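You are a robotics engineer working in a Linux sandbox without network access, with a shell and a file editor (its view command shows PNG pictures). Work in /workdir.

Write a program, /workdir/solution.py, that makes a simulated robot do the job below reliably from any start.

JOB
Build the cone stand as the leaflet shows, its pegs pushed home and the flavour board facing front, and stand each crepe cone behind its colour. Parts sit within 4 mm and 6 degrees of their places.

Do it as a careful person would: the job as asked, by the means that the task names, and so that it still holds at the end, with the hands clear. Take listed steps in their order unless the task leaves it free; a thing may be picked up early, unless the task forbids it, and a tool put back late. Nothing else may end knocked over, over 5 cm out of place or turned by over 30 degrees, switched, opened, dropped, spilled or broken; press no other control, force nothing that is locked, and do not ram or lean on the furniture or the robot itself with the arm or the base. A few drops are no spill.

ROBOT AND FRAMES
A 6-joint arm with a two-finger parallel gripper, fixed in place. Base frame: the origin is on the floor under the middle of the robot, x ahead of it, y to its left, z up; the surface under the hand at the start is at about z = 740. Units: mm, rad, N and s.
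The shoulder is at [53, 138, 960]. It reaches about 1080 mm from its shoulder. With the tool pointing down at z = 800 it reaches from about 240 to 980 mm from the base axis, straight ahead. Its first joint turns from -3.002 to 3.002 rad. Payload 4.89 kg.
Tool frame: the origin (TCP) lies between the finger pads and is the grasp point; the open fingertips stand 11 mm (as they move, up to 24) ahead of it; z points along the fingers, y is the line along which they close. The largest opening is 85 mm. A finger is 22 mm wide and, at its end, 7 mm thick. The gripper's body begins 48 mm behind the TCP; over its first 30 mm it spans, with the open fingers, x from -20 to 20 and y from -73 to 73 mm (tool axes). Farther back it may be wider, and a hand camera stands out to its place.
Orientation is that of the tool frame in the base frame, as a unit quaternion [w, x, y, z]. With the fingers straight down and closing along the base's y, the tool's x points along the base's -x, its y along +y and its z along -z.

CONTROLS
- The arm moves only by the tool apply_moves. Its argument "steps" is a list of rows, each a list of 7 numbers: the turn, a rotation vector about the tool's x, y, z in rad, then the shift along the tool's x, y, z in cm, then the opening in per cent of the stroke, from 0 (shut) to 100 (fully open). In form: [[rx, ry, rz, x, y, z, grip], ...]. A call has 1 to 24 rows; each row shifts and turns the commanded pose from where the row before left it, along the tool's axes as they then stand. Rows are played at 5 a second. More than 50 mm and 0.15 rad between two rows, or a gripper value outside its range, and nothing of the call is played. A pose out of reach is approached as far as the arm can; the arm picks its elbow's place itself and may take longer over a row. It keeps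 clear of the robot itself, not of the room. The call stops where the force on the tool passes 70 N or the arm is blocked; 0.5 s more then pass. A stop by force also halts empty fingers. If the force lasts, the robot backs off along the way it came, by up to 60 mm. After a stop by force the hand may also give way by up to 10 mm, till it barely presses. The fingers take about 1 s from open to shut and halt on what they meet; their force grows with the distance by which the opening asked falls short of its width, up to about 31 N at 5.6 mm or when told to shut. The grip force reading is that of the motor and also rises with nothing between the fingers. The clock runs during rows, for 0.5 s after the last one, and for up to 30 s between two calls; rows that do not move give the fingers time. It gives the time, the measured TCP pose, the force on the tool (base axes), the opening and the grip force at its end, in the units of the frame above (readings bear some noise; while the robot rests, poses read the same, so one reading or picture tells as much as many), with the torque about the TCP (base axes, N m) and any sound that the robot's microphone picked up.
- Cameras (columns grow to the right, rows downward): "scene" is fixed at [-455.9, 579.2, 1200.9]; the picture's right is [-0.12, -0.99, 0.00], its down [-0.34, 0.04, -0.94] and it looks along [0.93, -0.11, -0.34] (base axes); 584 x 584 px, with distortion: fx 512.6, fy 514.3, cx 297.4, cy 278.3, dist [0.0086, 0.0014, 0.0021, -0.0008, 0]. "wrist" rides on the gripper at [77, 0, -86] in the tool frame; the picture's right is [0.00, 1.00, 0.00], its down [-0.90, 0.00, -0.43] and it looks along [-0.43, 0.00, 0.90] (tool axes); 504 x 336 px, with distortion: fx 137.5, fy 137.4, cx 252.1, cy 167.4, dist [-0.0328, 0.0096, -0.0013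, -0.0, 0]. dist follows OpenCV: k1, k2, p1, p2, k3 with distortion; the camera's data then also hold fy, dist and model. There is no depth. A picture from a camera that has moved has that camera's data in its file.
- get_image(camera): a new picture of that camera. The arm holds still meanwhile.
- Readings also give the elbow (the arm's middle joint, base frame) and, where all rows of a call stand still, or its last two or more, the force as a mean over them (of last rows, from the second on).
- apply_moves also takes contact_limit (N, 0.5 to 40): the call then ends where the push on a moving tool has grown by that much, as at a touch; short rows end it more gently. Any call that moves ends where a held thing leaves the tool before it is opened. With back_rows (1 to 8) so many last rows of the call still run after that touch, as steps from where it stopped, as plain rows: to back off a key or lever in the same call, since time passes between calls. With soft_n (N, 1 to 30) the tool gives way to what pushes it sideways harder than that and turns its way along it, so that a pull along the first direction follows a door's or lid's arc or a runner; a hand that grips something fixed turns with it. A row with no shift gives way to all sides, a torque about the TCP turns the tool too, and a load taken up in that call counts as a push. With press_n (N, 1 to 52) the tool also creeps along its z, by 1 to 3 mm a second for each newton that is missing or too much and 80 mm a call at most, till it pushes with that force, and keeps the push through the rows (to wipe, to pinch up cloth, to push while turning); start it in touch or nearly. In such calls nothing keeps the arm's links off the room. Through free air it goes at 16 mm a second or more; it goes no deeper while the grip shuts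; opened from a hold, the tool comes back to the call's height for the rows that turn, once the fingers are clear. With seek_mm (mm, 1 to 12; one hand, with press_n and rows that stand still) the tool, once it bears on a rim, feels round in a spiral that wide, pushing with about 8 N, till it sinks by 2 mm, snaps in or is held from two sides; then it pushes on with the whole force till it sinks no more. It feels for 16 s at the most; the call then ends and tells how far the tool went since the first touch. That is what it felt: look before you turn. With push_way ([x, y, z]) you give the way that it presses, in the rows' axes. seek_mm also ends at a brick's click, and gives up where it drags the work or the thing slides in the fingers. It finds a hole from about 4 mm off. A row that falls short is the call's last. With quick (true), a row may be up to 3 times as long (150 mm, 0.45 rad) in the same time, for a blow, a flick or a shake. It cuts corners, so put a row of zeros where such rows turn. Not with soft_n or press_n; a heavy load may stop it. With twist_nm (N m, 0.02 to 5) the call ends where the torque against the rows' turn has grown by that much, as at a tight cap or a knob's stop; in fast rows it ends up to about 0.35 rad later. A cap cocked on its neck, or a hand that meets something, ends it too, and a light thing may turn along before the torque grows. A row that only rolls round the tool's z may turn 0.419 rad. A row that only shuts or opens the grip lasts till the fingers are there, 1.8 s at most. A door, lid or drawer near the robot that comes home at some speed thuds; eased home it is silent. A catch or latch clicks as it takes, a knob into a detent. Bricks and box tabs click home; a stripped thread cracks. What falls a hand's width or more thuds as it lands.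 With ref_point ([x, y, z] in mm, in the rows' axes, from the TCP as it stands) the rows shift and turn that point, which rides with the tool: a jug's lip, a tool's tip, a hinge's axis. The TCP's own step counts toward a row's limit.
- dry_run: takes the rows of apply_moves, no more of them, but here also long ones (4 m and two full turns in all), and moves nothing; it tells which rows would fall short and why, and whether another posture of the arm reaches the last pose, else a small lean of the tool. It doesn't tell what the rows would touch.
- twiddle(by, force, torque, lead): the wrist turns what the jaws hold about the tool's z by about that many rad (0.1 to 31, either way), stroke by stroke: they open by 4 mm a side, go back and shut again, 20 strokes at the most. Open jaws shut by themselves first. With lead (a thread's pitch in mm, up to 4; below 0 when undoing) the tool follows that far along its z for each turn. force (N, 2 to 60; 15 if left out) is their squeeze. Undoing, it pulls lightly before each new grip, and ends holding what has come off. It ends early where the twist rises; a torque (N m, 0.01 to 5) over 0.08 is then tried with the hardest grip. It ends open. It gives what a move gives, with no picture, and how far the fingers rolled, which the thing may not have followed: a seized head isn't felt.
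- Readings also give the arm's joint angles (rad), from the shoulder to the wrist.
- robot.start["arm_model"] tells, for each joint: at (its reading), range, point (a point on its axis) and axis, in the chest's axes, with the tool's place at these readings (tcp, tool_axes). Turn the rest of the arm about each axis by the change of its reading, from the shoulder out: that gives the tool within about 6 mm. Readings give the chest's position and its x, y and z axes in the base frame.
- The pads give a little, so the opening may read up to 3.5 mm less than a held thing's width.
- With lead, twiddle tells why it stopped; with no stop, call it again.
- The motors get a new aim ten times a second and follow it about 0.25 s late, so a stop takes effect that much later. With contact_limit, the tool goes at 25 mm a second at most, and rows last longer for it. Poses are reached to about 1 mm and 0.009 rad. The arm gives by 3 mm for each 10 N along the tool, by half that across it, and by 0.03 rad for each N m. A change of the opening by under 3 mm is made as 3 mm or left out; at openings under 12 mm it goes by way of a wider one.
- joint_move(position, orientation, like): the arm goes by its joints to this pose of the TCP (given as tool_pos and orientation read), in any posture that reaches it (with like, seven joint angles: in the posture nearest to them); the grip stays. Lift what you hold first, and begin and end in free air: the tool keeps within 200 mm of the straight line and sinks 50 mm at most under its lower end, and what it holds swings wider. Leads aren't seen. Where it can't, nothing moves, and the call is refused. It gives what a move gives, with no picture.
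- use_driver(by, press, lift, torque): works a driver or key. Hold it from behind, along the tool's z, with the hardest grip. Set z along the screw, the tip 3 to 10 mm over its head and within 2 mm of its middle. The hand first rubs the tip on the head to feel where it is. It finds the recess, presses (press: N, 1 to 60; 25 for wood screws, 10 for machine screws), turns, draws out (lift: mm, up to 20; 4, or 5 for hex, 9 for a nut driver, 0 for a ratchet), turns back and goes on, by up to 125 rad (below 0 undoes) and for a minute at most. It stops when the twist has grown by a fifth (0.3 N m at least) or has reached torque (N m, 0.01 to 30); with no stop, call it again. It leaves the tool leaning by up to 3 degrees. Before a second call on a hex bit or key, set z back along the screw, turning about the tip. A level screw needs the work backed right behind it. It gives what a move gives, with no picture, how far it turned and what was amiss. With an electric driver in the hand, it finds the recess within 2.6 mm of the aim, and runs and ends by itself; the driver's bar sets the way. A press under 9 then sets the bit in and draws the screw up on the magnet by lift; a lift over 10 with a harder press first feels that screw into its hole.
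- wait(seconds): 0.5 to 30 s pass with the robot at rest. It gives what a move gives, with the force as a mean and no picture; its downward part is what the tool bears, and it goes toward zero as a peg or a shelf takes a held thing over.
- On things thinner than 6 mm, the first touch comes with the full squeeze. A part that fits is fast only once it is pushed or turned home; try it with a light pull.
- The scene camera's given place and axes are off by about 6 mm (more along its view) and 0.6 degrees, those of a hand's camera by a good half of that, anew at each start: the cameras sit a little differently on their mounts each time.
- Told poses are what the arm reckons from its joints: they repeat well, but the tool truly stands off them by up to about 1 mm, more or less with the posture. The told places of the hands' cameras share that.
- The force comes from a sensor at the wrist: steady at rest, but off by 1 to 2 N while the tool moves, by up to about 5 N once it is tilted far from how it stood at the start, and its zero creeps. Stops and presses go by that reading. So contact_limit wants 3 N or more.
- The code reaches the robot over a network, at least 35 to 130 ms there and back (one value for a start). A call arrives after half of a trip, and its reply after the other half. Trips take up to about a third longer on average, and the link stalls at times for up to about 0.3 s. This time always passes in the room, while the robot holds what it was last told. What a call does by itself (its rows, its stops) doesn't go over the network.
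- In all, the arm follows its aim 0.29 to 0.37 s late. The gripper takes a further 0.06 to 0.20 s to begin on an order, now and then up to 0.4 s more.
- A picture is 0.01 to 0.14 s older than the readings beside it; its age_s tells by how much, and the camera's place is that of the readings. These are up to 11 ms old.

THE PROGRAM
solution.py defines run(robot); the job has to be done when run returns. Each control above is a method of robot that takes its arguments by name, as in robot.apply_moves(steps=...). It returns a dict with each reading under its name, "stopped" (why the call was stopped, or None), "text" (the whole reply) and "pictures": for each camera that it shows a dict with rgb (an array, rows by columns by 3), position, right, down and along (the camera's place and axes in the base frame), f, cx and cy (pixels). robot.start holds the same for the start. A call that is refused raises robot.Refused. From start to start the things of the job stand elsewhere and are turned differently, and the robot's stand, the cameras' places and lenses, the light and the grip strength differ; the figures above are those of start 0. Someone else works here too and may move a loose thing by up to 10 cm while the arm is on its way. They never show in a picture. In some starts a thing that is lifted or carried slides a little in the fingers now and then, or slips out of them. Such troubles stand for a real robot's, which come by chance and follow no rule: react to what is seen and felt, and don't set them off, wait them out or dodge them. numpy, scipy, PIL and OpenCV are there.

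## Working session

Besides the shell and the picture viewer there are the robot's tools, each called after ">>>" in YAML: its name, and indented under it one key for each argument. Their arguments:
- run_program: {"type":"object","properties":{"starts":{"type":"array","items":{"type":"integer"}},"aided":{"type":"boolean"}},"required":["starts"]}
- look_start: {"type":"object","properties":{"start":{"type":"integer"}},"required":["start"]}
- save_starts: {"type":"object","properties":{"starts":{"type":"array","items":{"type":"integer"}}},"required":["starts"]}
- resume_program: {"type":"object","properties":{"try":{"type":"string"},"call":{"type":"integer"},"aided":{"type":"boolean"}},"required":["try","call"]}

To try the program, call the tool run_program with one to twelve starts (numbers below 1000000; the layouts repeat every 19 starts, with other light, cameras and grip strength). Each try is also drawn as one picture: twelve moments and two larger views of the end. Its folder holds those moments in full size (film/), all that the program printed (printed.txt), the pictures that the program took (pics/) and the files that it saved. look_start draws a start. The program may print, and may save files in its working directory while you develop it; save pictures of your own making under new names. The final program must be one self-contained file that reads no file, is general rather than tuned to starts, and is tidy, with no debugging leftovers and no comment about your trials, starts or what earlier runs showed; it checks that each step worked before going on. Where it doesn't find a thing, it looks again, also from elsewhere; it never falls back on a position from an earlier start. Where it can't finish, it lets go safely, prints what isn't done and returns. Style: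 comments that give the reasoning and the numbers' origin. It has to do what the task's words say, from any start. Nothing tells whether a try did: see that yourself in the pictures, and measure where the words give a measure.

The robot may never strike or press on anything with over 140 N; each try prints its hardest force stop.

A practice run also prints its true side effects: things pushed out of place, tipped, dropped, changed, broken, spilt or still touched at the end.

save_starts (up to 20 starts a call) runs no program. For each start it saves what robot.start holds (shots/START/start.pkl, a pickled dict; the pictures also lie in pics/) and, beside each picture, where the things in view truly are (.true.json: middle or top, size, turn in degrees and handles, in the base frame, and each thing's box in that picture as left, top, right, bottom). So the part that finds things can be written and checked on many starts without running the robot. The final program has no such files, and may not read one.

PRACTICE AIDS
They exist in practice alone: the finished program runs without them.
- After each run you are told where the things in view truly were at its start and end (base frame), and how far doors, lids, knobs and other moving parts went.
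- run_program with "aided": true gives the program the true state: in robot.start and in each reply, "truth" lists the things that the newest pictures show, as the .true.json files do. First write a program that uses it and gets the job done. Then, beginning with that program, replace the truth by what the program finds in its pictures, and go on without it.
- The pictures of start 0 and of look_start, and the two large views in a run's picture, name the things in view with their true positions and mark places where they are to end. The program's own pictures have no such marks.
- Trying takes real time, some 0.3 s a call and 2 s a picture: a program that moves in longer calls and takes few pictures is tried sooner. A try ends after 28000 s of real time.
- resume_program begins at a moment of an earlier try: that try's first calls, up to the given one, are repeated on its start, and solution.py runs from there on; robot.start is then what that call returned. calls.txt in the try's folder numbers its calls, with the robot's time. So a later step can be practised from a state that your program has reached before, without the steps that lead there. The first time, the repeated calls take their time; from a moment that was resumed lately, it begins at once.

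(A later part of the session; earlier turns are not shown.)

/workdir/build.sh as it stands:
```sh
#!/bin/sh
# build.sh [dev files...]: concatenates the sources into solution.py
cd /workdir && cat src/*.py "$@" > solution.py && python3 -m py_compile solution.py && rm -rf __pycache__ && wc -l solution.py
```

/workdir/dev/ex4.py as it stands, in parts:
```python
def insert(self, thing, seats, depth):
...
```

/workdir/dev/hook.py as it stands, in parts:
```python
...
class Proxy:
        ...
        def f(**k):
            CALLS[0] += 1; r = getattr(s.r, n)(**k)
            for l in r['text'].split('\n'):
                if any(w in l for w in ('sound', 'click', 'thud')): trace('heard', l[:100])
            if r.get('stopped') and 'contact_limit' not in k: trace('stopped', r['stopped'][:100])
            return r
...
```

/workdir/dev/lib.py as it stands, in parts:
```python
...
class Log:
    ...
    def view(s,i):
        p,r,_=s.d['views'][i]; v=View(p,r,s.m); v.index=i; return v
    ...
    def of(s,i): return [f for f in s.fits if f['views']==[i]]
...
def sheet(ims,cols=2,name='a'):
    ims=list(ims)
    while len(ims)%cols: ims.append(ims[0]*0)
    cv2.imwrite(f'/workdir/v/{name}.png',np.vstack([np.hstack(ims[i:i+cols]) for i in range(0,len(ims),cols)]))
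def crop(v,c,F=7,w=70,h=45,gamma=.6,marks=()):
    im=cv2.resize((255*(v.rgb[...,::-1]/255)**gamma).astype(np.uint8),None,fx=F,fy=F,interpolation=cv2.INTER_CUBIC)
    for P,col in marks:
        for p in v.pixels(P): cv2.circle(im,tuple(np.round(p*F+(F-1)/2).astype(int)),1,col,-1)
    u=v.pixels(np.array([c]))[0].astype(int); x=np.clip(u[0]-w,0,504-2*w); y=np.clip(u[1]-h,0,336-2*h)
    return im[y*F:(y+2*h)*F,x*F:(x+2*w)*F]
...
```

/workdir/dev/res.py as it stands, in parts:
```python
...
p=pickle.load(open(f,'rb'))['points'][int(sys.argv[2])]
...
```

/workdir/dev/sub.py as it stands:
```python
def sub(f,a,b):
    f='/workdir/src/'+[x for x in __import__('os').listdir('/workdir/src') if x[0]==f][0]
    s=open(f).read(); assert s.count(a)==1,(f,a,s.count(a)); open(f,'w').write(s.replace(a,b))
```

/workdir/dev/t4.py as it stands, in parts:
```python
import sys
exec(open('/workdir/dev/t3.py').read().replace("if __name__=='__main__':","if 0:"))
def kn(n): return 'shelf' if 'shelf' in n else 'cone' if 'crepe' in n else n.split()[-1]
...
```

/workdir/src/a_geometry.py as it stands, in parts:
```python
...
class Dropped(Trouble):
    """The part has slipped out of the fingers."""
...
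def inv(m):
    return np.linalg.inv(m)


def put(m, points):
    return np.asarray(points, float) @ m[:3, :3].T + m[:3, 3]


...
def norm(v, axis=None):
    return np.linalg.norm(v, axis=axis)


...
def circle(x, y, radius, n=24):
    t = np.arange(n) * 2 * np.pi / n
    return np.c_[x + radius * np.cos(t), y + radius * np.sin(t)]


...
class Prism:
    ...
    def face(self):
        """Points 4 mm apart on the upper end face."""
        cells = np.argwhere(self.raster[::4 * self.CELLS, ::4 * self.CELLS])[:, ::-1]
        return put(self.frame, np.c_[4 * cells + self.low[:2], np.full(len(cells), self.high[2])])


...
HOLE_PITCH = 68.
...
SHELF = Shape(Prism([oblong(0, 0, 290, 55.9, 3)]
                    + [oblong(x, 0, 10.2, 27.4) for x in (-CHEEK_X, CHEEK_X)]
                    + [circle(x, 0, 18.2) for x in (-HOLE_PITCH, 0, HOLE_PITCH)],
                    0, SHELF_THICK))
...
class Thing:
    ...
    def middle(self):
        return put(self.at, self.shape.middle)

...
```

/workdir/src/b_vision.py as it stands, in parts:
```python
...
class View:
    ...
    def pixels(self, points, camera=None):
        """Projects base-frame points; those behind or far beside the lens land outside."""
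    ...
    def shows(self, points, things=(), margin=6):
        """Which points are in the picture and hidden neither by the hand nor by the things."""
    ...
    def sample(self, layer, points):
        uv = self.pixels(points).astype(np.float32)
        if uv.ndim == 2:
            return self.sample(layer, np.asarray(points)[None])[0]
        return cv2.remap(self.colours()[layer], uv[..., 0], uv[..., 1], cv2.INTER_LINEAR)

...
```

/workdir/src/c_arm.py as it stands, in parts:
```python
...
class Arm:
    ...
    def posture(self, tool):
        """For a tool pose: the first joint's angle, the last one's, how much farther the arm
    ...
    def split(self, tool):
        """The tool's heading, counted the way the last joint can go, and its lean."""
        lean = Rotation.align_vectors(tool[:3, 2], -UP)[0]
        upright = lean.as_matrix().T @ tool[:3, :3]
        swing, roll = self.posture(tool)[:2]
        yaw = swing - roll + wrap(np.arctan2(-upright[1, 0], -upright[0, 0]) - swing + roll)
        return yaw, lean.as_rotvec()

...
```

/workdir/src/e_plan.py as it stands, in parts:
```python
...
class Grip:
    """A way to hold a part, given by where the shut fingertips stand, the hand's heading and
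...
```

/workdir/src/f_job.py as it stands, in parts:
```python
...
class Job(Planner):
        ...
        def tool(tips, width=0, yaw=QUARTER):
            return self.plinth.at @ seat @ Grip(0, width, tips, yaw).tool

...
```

```bash
cd /workdir && cat > dev/e54.py <<'EOF'
import sys; sys.path.insert(0,'/workdir/dev')
from sub import sub
sub('e','''    """A shelf by the wood between two of its holes, which takes no room beside it. The pads'
    edges meet each hole's wall about 14 mm from its middle."""
    return Grip(20 + 30 * abs(tilt), HOLE_PITCH - 28, (x, 0, 2 + 11 * abs(tilt)), yaw, tilt,
                final=False)
''','''    """A shelf by the wood between two of its holes, which takes no room beside it. The pads'
    edges meet each hole's wall about 14 mm from its middle, or 11 mm if they are 3 mm aside."""
    grip = Grip(20 + 30 * abs(tilt), HOLE_PITCH - 28, (x, 0, 2 + 11 * abs(tilt)), yaw, tilt,
                final=False)
    grip.widest = HOLE_PITCH - 21
    return grip
''')
sub('e','''        self.layovers = []  # stops for the part in hand, each with the cost from there on

    def hindrance(self, tool, grip, opening, rise, points):
        """A cost for gripping or letting go at this tool pose: more, the closer things stand,
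        the more the hand is tilted, and the nearer its last joint is to its limit."""
''','''        self.layovers = []  # stops for the part in hand, each with the cost from there on
        self.failures = []  # tool poses at which a part could not be taken

    def hindrance(self, tool, grip, opening, rise, points):
        """A cost for gripping or letting go at this tool pose: more, the closer things stand,
        the more the hand is tilted, the nearer its last joint is to its limit, and the more
        often a grip has failed there. One failure may be chance."""
''')
sub('e','''        return (((self.WISHED - gaps).clip(0) ** 2 / self.WISHED).sum() + 15 * (1 + tool[2, 2])
                + 4 * max(0., abs(arm.posture(tool)[1]) - 2.5))
''','''        failures = sum(norm(at[:3, 3] - tool[:3, 3]) < 8 and norm(at[:3, :3] - tool[:3, :3]) < .2
                       for at in self.failures)
        return (((self.WISHED - gaps).clip(0) ** 2 / self.WISHED).sum() + 15 * (1 + tool[2, 2])
                + 4 * max(0., abs(arm.posture(tool)[1]) - 2.5) + 40 * max(failures - 1, 0))
''')
sub('f','''        thing.known = False  # till it is held, as the fingers may upset it
''','''        thing.known = False  # till it is held, as the fingers may upset it
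        self.failures.append(tool)  # likewise
''')
sub('f','''            raise Dropped(f"the {thing.name} has stayed behind")
''','''            raise Dropped(f"the {thing.name} has stayed behind")
        self.failures.pop()
''')
sub('f','''        for i, side in enumerate((0, .8, -.8, 1.6, -1.6, 2.4, -2.4)):
            if i in (0, 1, 3, 5):
''','''        for i, side in enumerate((0, .8, -.8, 1.6, -1.6, 2.4, -2.4, 3.2, -3.2)):
            if i == 0 or i % 2:  # a landing on the rim may shift the plate in the fingers
''')
sub('f','''                trouble = error
''','''                print(f"Setback: {error}.")
                trouble = error
''')
EOF
python3 dev/e54.py; cat dev/ex11.py; echo ------; cat dev/ex12.py; echo -----; cat dev/res.py; grep -n "== point" runs/053_start1010/trace.txt | head -5
```

```text
# ---- experiment: parts are let fall on purpose, to try the recovery
ODDS = {'peg': .8, 'shelf': .6}; UNTIL = 8
_play, _take, _hover, _open = Arm.play, Job.take, Job.hover, Job.open_steps
EX = dict(rng=None, left=None, done=set())
def take(self, thing, seat):
    if EX['rng'] is None: EX['rng'] = np.random.default_rng(int(abs(self.arm.robot.start['pictures']['scene']['position'][0]) * 1000) + SEED)
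    step = self.open_steps()[0]; EX['left'] = None
    if step not in EX['done']:
        EX['done'].add(step)
        if EX['rng'].random() < ODDS.get(thing.name, 0): EX['left'] = int(EX['rng'].integers(2, 34))
    _take(self, thing, seat)
def play(self, rows, **options):
    job = JOB[0]
    if job.held and EX['left'] is not None and 'contact_limit' not in options:
        if len(rows) <= EX['left']: EX['left'] -= len(rows)
        else:
            k, EX['left'] = EX['left'], None
            if k > 20: _play(self, rows[:k - 3]); rows, k = rows[k - 3:], 3
            g = self.opening / .85; wide = (self.width + 10) / .85
            steps = [[*map(float, r), g if i < k else wide] for i, r in enumerate(rows[:k + 2])] + [[0] * 6 + [wide]] * 2
            self.robot.apply_moves(steps=steps)
            self.reading = self.robot.apply_moves(steps=[[0] * 6 + [g]]); self.aim = self.at
            raise Dropped('let fall')
    return _play(self, rows, **options)
def hover(self, seat, offset):
    _hover(self, seat, offset); EX['left'] = None
Arm.play, Job.take, Job.hover = play, take, hover
Job.open_steps = lambda self: [s for s in _open(self) if s < UNTIL]
SEED = 0
------

# ---- experiment: parts are let fall on purpose, to try the recovery
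ODDS = {'peg': .8, 'shelf': .6}; UNTIL = 4
_play, _take, _hover, _open = Arm.play, Job.take, Job.hover, Job.open_steps
EX = dict(rng=None, left=None, done=set())
def take(self, thing, seat):
    if EX['rng'] is None: EX['rng'] = np.random.default_rng(int(abs(self.arm.robot.start['pictures']['scene']['position'][0]) * 1000) + SEED)
    step = self.open_steps()[0]; EX['left'] = None
    if step not in EX['done']:
        EX['done'].add(step)
        if EX['rng'].random() < ODDS.get(thing.name, 0): EX['left'] = int(EX['rng'].integers(2, 34))
    _take(self, thing, seat)
def play(self, rows, **options):
    job = JOB[0]
    if job.held and EX['left'] is not None and 'contact_limit' not in options:
        if len(rows) <= EX['left']: EX['left'] -= len(rows)
        else:
            k, EX['left'] = EX['left'], None
            if k > 20: _play(self, rows[:k - 3]); rows, k = rows[k - 3:], 3
            g = self.opening / .85; wide = (self.width + 10) / .85
            steps = [[*map(float, r), g if i < k else wide] for i, r in enumerate(rows[:k + 2])] + [[0] * 6 + [wide]] * 2
            self.robot.apply_moves(steps=steps)
            self.reading = self.robot.apply_moves(steps=[[0] * 6 + [g]]); self.aim = self.at
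            raise Dropped('let fall')
    return _play(self, rows, **options)
def hover(self, seat, offset):
    _hover(self, seat, offset); EX['left'] = None
Arm.play, Job.take, Job.hover = play, take, hover
Job.open_steps = lambda self: [s for s in _open(self) if s < UNTIL]
SEED = 0
-----
import pickle,glob,sys,base64
f=glob.glob(f'/workdir/runs/{sys.argv[1]}*/log.pkl')[0]
p=pickle.load(open(f,'rb'))['points'][int(sys.argv[2])]
open('/workdir/dev/state.py','w').write('\nSTATE = pickle.loads(base64.b64decode(%r))\n'%base64.b64encode(pickle.dumps(p)))
print(f.split('/')[-2],'call',p['call'],p['tag'])
32:== point 0 cheek call 22 t 36.60
51:== point 1 cheek call 52 t 116.50
70:== point 2 shelf call 79 t 163.50
84:== point 3 shelf call 104 t 209.00
96:== point 4 shelf call 132 t 298.60
```

```bash
cd /workdir && python3 dev/res.py 053_start1010 3 && ./build.sh dev/hook.py dev/state.py
```

```text
053_start1010 call 104 shelf
2474 solution.py
```

>>> resume_program:
  try: "053_start1010"
  call: 104
  aided: true

```text
start 1010: the program ran to its end; ended at 1528 s after 648 calls; force stops 0; side effects: none; picture: runs/054_start1010/film.png
truly, at the start (base frame, mm): stand plinth middle [517.0, 368.0, 753.0], turned 131.0 degrees; stand cheek middle [333.0, 558.0, 825.0], turned -47.0 degrees; stand cheek middle [371.0, 517.0, 825.0], turned -47.0 degrees; cone shelf middle [307.0, 361.0, 746.0], turned -43.0 degrees; locking peg middle [85.0, 541.0, 748.0], turned -69.0 degrees; locking peg middle [570.0, 6.0, 748.0], turned -23.0 degrees; red crepe cone middle [819.0, 180.0, 814.0], turned -48.0 degrees; yellow crepe cone middle [813.0, 74.0, 814.0], turned -48.0 degrees; brown crepe cone middle [713.0, 183.0, 814.0], turned -48.0 degrees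; cone shelf middle [537.0, 129.0, 746.0], turned -43.0 degrees; locking peg middle [193.0, 523.0, 748.0], turned 135.0 degrees; locking peg middle [681.0, 93.0, 748.0], turned -17.0 degrees; red crepe cone middle [869.0, 126.0, 814.0], turned -48.0 degrees; yellow crepe cone middle [763.0, 129.0, 814.0], turned -48.0 degrees; brown crepe cone middle [769.0, 235.0, 814.0], turned -48.0 degrees; flavour board middle [342.0, 703.0, 773.0], turned 19.0 degrees
truly, at the end (base frame, mm): stand plinth middle [518.0, 368.0, 753.0], turned 131.0 degrees; stand cheek middle [583.0, 277.0, 829.0], turned 131.0 degrees; stand cheek middle [437.0, 447.0, 829.0], turned 131.0 degrees; cone shelf middle [483.0, 337.0, 886.0], turned -49.0 degrees; locking peg middle [408.0, 425.0, 900.0], turned 131.0 degrees; locking peg middle [558.0, 250.0, 900.0], turned -49.0 degrees; red crepe cone middle [763.0, 129.0, 814.0], turned -48.0 degrees; yellow crepe cone middle [813.0, 74.0, 814.0], turned -48.0 degrees; brown crepe cone middle [713.0, 184.0, 814.0], turned -48.0 degrees; cone shelf middle [539.0, 386.0, 846.0], turned -49.0 degrees; locking peg middle [463.0, 474.0, 860.0], turned 131.0 degrees; locking peg middle [614.0, 299.0, 860.0], turned -49.0 degrees; red crepe cone middle [869.0, 126.0, 814.0], turned -48.0 degrees; yellow crepe cone middle [483.0, 338.0, 898.0], turned 13.0 degrees; brown crepe cone middle [769.0, 235.0, 814.0], turned -48.0 degrees; flavour board middle [575.0, 417.0, 777.0], turned 131.0 degrees
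Setback: the shelf is no longer where it was.
Setback: the cone did not go home.
Setback: the cone did not go home.
Setback: the cone did not go home.
Setback: the cone did not go home.
Setback: the cone did not go home.
Setback: the cone did not go home.
Setback: the cone did not go home.
Setback: the cone did not go home.
Setback: the cone did not go home.
Setback: the cone did not go home.
Setback: the cone did not go home.
Setback: the cone did not go home.
Stopped early: the cone could not be put in its place.
Not in place: cone, cone, cone, cone, cone.
built 10 cpu 286 seen 15 worst shelf 0.7 cheek 1.0 board 0.9 peg 2.2 cone 112.8 tilt 180 yryyry TROUBLE shelf the shelf is no longer where it was [288.3 358.2 776.3]|TROUBLE cone the cone did not go home [528.1 286.2 969.0]|TROUBLE cone the cone did not go home [527.7 286.7 968.1]|TROUBLE cone the cone did not go home [527.4 286.7 967.0]|TROUBLE cone the cone did not go home [527.9 286.0 965.2]|TROUBLE cone the cone did not go home [528.1 286.8 964.4]|TROUBLE cone the cone did not go home [528.1 286.7 964.6]|TROUBLE cone the cone did not go home [528.1 285.4 965.1]|TROUBLE cone the cone di
```

```bash
cd /workdir && cat > dev/q30.py <<'EOF'
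exec(open('/workdir/dev/lib.py').read())
L=Log('054_start1010'); V=L.d['views']
last=None
for i,v in enumerate(V[:60]):
    s=[(t['centre'],t['tilt']) for t in v[2] or [] if 'shelf' in t['name']]
    if s!=last: print(i,s,np.round(v[0]['position'])); last=s
EOF
python3 dev/q30.py; sed -n 1,40p runs/054_start1010/trace.txt | cut -c1-170
```

```text
0 [([607.0, 446.0, 760.0], 154), ([537.0, 129.0, 746.0], 0)] [ 600.  537. 1100.]
10 [([607.0, 446.0, 790.0], 156), ([537.0, 129.0, 746.0], 0)] [595. 383. 910.]
11 [([288.0, 357.0, 772.0], 177), ([537.0, 129.0, 746.0], 0)] [238. 268. 863.]
12 [([288.0, 357.0, 746.0], 180), ([537.0, 129.0, 746.0], 0)] [ 325.  466. 1101.]
21 [] [340. 301. 862.]
40 [([227.0, 408.0, 776.0], 180), ([539.0, 386.0, 846.0], 0)] [279. 350. 878.]
41 [([442.0, 300.0, 962.0], 180), ([539.0, 386.0, 846.0], 0)] [ 494.  243. 1072.]
42 [([442.0, 300.0, 930.0], 180), ([539.0, 386.0, 846.0], 0)] [ 494.  243. 1039.]
43 [([483.0, 337.0, 915.0], 178), ([539.0, 386.0, 846.0], 0)] [ 538.  276. 1021.]
44 [([483.0, 337.0, 909.0], 180), ([539.0, 386.0, 846.0], 0)] [ 536.  280. 1018.]
45 [([483.0, 337.0, 886.0], 180), ([539.0, 386.0, 846.0], 0)] [ 534.  279. 1056.]
51 [([483.0, 338.0, 886.0], 180), ([539.0, 387.0, 846.0], 0)] [401. 431. 997.]
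52 [([483.0, 338.0, 886.0], 180), ([539.0, 386.0, 846.0], 0)] [666. -20. 912.]
== point 0 shelf call 104 t 209.00
searching shelf [580.0 422.3 746.4]
#0 #1 #2 #3 stand 0.92 [-0.8 -0.1 0.3] -0.002
locate shelf [86.3 78.9 607.9 446.7 759.6 0.0 0.4 0.9] [84.7 78.5 608.0 446.8 760.0 0.0 0.4 0.9] [81.6 77.6 607.1 446.8 754.9 0.0 -0.0 1.0]
#4 #5 #6 #7 stand 0.94 [-0.204 -0.132 0.079] -0.000
locate shelf [84.5 80.2 607.8 446.2 760.2 0.0 0.4 0.9] [83.2 80.2 608.1 446.5 760.0 -0.0 -0.4 0.9] [83.1 80.3 608.1 446.4 760.1 0.0 0.4 0.9]
found [607.8 446.2 760.2] [0.0 0.4 0.9] truth (607.00 446.00 760.00) 154
plan shelf 101.20 27.50 [0.2 0.0 -1.0] 4
#8 spot shelf 0.85 [-0.488 0.029 0.000]
#9 spot shelf 0.85 [-0.147 0.100 0.000]
gripped 42.80 20.50 [-0.500 0.100 0.200]
lifted 42.80 [-0.7 -0.2 -1.5]
#10 held 0.86 [1.0 0.8 0.1] [-0.004 -0.040 -0.001] [0.9 0.8 0.8]
#11 held 0.91 [0.4 -0.7 0.4] [0.004 -0.053 -0.003] [1.2 0.1 1.2]
poke False -10.10 [-0.2 0.5 1.1] [-0.040 -0.130 0.010]
== point 1 shelf call 142 t 321.90
searching shelf [287.5 357.7 746.5]
#12 #13 #14 #15 stand 0.94 [2.4 -0.9 -0.5] 0.002
locate shelf [94.0 89.5 288.0 357.4 746.0 0.0 0.0 1.0] [93.9 89.5 288.0 357.4 746.0 0.0 0.0 1.0] [93.9 89.5 288.0 357.4 746.0 0.0 0.0 1.0]
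#16 #17 #18 #19 stand 0.89 [-0.176 -0.075 0.256] 0.000
locate shelf [91.2 90.2 288.1 357.4 746.0 0.0 0.0 1.0] [91.2 90.2 288.1 357.4 746.0 0.0 0.0 1.0] [91.2 90.2 288.1 357.4 746.0 0.0 0.0 1.0]
found [288.1 357.4 746.0] [0.0 0.0 1.0] truth (288.00 357.00 746.00) 180
plan shelf 1.56 0.000 [-0.0 0.0 -1.0] 0
#20 spot shelf 0.86 [0.2 0.5 0.0]
#21 spot shelf 0.25 [-0.9 0.6 0.0]
TROUBLE shelf the shelf is no longer where it was [288.3 358.2 776.3]
== point 2 shelf call 167 t 406.90
searching shelf [288.3 357.9 746.0]
#22 #23 #24 #25 stand 0.92 [0.208 0.260 -0.346] -0.001
locate shelf [95.0 89.1 226.4 406.6 746.0 0.0 0.0 1.0] [95.0 89.1 226.4 406.6 746.0 0.0 0.0 1.0] [95.1 89.0 226.5 406.6 746.0 0.0 0.0 1.0]
#26 #27 #28 #29 stand 0.93 [0.144 -0.163 0.404] -0.004
locate shelf [92.7 89.8 226.9 407.1 746.0 0.0 0.0 1.0] [92.7 89.8 226.9 407.1 746.0 0.0 0.0 1.0] [92.7 89.8 226.9 407.1 746.0 0.0 0.0 1.0]
plan shelf 1.56 0.000 [-0.0 0.0 -1.0] 0
#30 spot shelf 0.93 [-0.324 -0.205 0.000]
#31 spot shelf 0.91 [0.328 0.006 0.000]
gripped 56.10 20.40 [0.000 0.400 0.400]
lifted 56.10 [0.0 0.5 -0.9]
#32 held 0.86 [-1.3 -0.5 0.3] [0.000 -0.001 -0.003] [-1.1 -0.5 0.4]
#33 held 0.87 [-0.005 0.023 0.015] [-0.000 -0.000 -0.000] [-1.1 -0.5 0.4]
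stand 0.88 [-1.9 1.2 0.5] 0.005
```

```bash
cd /workdir && cat > dev/q30.py <<'EOF'
exec(open('/workdir/dev/lib.py').read())
L=Log('054_start1010')
ims=[]
for i in (31,40,32,41):
    v=L.view(i); s=[t for t in L.d['views'][i][2] if 'shelf' in t['name']]
    s=min(s,key=lambda t:norm(v.eye-t['centre'])); print(i,s['tilt'],s['centre'])
    ims.append(crop(v,np.array(s['centre']),F=3,w=230,h=55,gamma=.8))
sheet(ims,1)
EOF
python3 dev/q30.py
```

```text
Traceback (most recent call last):
  File "/workdir/dev/q30.py", line 6, in <module>
    s=min(s,key=lambda t:norm(v.eye-t['centre'])); print(i,s['tilt'],s['centre'])
ValueError: min() iterable argument is empty
```

View /workdir/v/a.png

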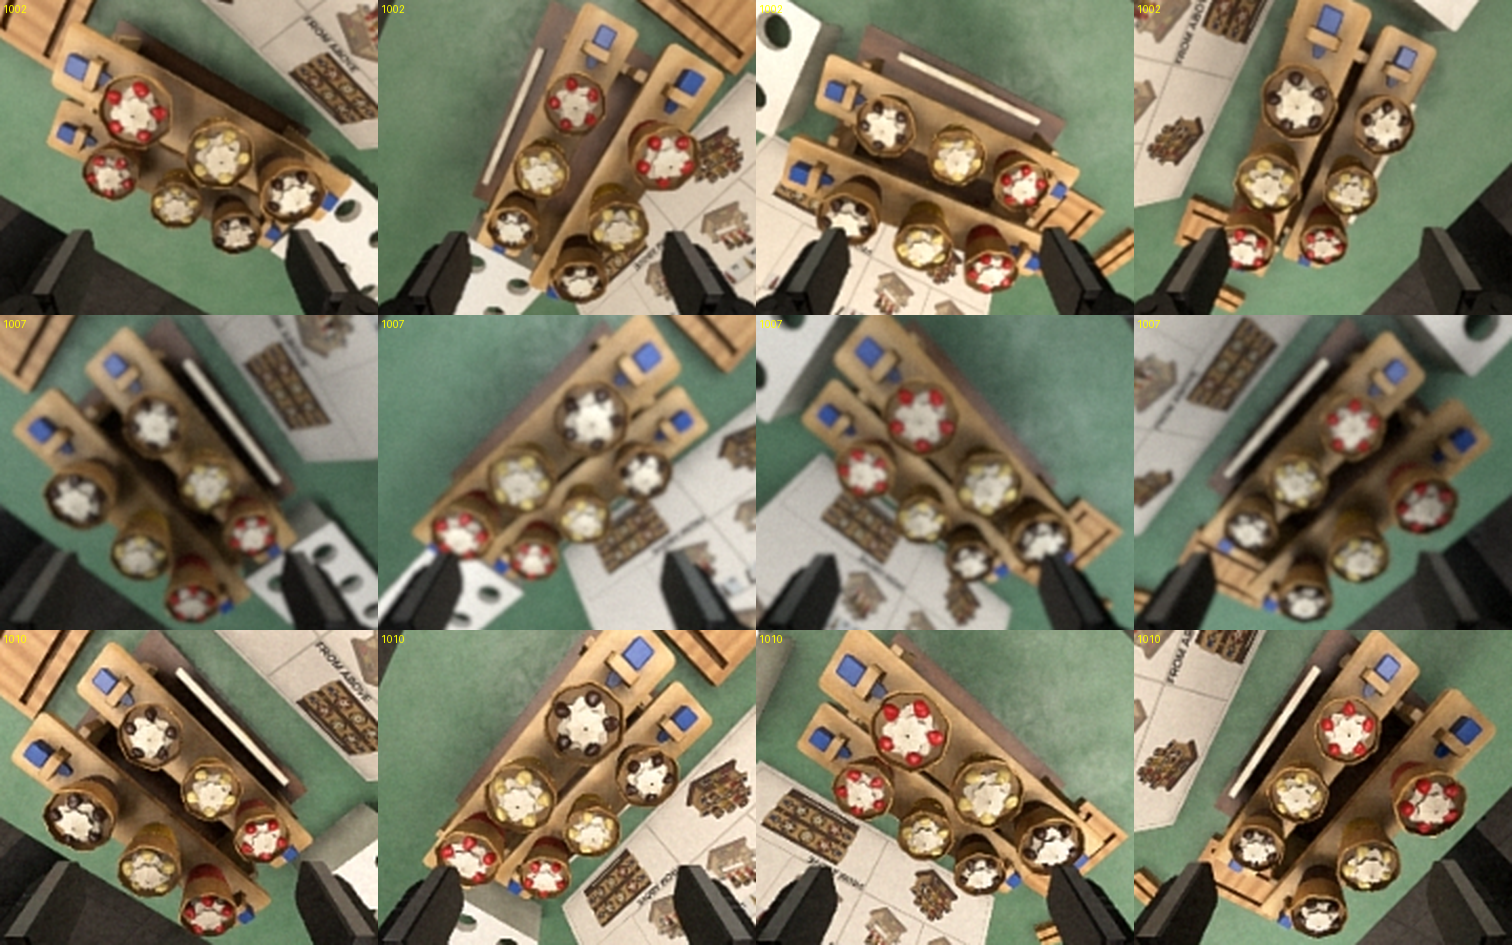

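```bash
cd /workdir && cat > dev/q30.py <<'EOF'
exec(open('/workdir/dev/lib.py').read())
L=Log('054_start1010')
ims=[]
for i in (31,39):
    v=L.view(i); f=[f for f in L.of(i) if f['end'][0][0]=='shelf']; at=max(f,key=lambda f:f['q'])['end'][0][1]
    print(i,at[:3,3],max(x['q'] for x in f))
    M=[(put(at,np.c_[circle(x,0,r,36),np.full(36,12.)]),c) for x in (0,68,-68) for r,c in((18.2,(255,0,255)),)]
    ims.append(crop(v,at[:3,3],F=5,w=70,h=90,gamma=.8,marks=M))
sheet(ims,2)
EOF
python3 dev/q30.py
```

```text
31 [537.7  130.   740.01] 0.9116665204219405
39 [227.15 407.52 740.01] 0.8353837064316127
```

View /workdir/v/a.png

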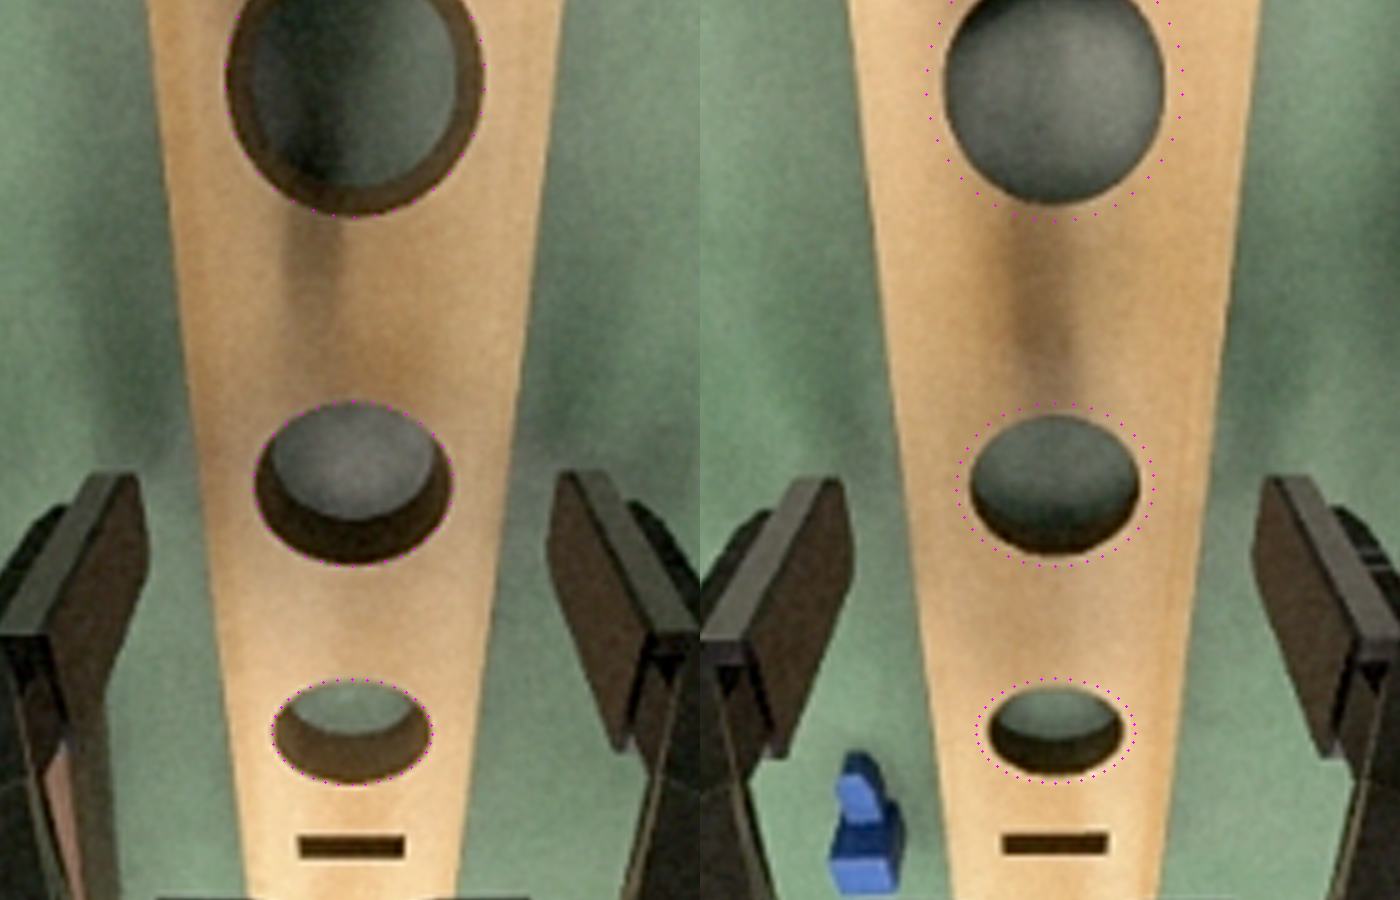

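```bash
cd /workdir; grep -h "gripped" runs/0[345]*/trace.txt | awk '$2>38 && $2<48 {print $2}' | tr '\n' ' '; cat > dev/q31.py <<'EOF'
exec(open('/workdir/dev/lib.py').read())
import os
from multiprocessing import Pool
def ratio(at,views,lin):
    num=den=0;n=0
    for z,sense in((12.,1),(0.,-1)):
        for view in views:
            for x in(-68,0,68):
                eye=put(inv(at),view.eye)-(x,0,z)
                if sense*eye[2]>.5*norm(eye):
                    R=[put(at,np.c_[circle(x,0,r),np.full(24,z)]) for r in(13,17,21)]
                    seen=view.shows(R[1],[])
                    if lin:
                        U=[np.float32(view.pixels(r))[None] for r in R]; a,b,c=[cv2.remap(view.rgb,u[...,0],u[...,1],cv2.INTER_LINEAR)[0][seen] for u in U]
                    else: a,b,c=[view.sample('tint',r)[seen] for r in R]
                    num+=norm(b-c,1).sum(); den+=norm(a-c,1).sum(); n+=seen.sum()
    return num/max(den,1e-6),n
def one(f):
    run=f.split('/')[-2]; out=[]
    try: L=Log(run)
    except Exception: return out
    best={}
    for x in L.fits:
        if x['end'][0][0]=='shelf' and len(x['views']) in(1,4) and x['q']>.72:
            k=tuple(x['views'])
            if k not in best or x['q']>best[k]['q']: best[k]=x
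    for k,x in best.items():
        at=x['end'][0][1]; mid=put(at,SHELF.middle)
        T=[t for i in k for t in L.d['views'][i][2] or [] if 'shelf' in t['name'] and norm(mid-t['centre'])<6]
        if not T: continue
        V=[L.view(i) for i in k]; tilt=T[0]['tilt']
        if 50<tilt<130:
            out.append((run,k[0],len(k),int(norm(V[0].eye-mid)),tilt,-1,-1,0)); continue
        (r,n),(r2,_)=ratio(at,V,1),ratio(at,V,0)
        out.append((run,k[0],len(k),int(norm(V[0].eye-mid)),tilt,round(float(r),2),round(float(r2),2),int(n)))
    return out
if __name__=='__main__':
    F=sorted(glob.glob('runs/0[345]*/log.pkl'))
    with Pool(os.cpu_count()) as p: R=sum(p.map(one,F),[])
    pickle.dump(R,open('/tmp/face.pkl','wb'))
    for lo,hi in((0,150),(150,250),(250,330),(330,600)):
        for name,sel in(('up',lambda t:t<=50),('flipped',lambda t:t>=130)):
            S=np.array([r[5:7] for r in R if lo<=r[3]<hi and sel(r[4]) and r[7]>30])
            if len(S): print(lo,hi,name,len(S),'lin',np.quantile(S[:,0],[0,.02,.5,.98,1]),'log',np.quantile(S[:,1],[0,.02,.5,.98,1]))
    print({r[0] for r in R if r[4]>=130}); print({r[0] for r in R if 50<r[4]<130})
EOF
nproc; time python3 dev/q31.py
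```

```text
38.80 40.40 40.60 42.80 42.80 42.80 42.80 42.80 42.80 42.80 42.80 42.80 42.80 42.80 42.80 2
0 150 up 1131 lin [0.69 0.72 0.86 1.04 1.13] log [0.54 0.59 0.77 0.99 1.09]
0 150 flipped 20 lin [0.07 0.07 0.1  0.16 0.19] log [0.06 0.06 0.09 0.15 0.17]
150 250 up 403 lin [0.59 0.62 0.81 1.06 1.13] log [0.46 0.49 0.66 0.96 1.04]
150 250 flipped 17 lin [0.08 0.08 0.12 0.14 0.15] log [0.08 0.08 0.11 0.14 0.14]
250 330 up 139 lin [0.49 0.49 0.63 0.87 0.93] log [0.37 0.38 0.49 0.71 0.78]
250 330 flipped 29 lin [0.14 0.14 0.17 0.21 0.21] log [0.14 0.15 0.16 0.2  0.21]
330 600 up 85 lin [0.49 0.5  0.63 0.86 0.94] log [0.41 0.44 0.54 0.71 0.76]
330 600 flipped 6 lin [0.24 0.24 0.24 0.25 0.25] log [0.24 0.24 0.24 0.25 0.25]
{'045_start207', '054_start1010', '053_start1010'}
{'044_start204'}
real	1m17.505s
user	2m17.877s
sys	0m4.603s
```

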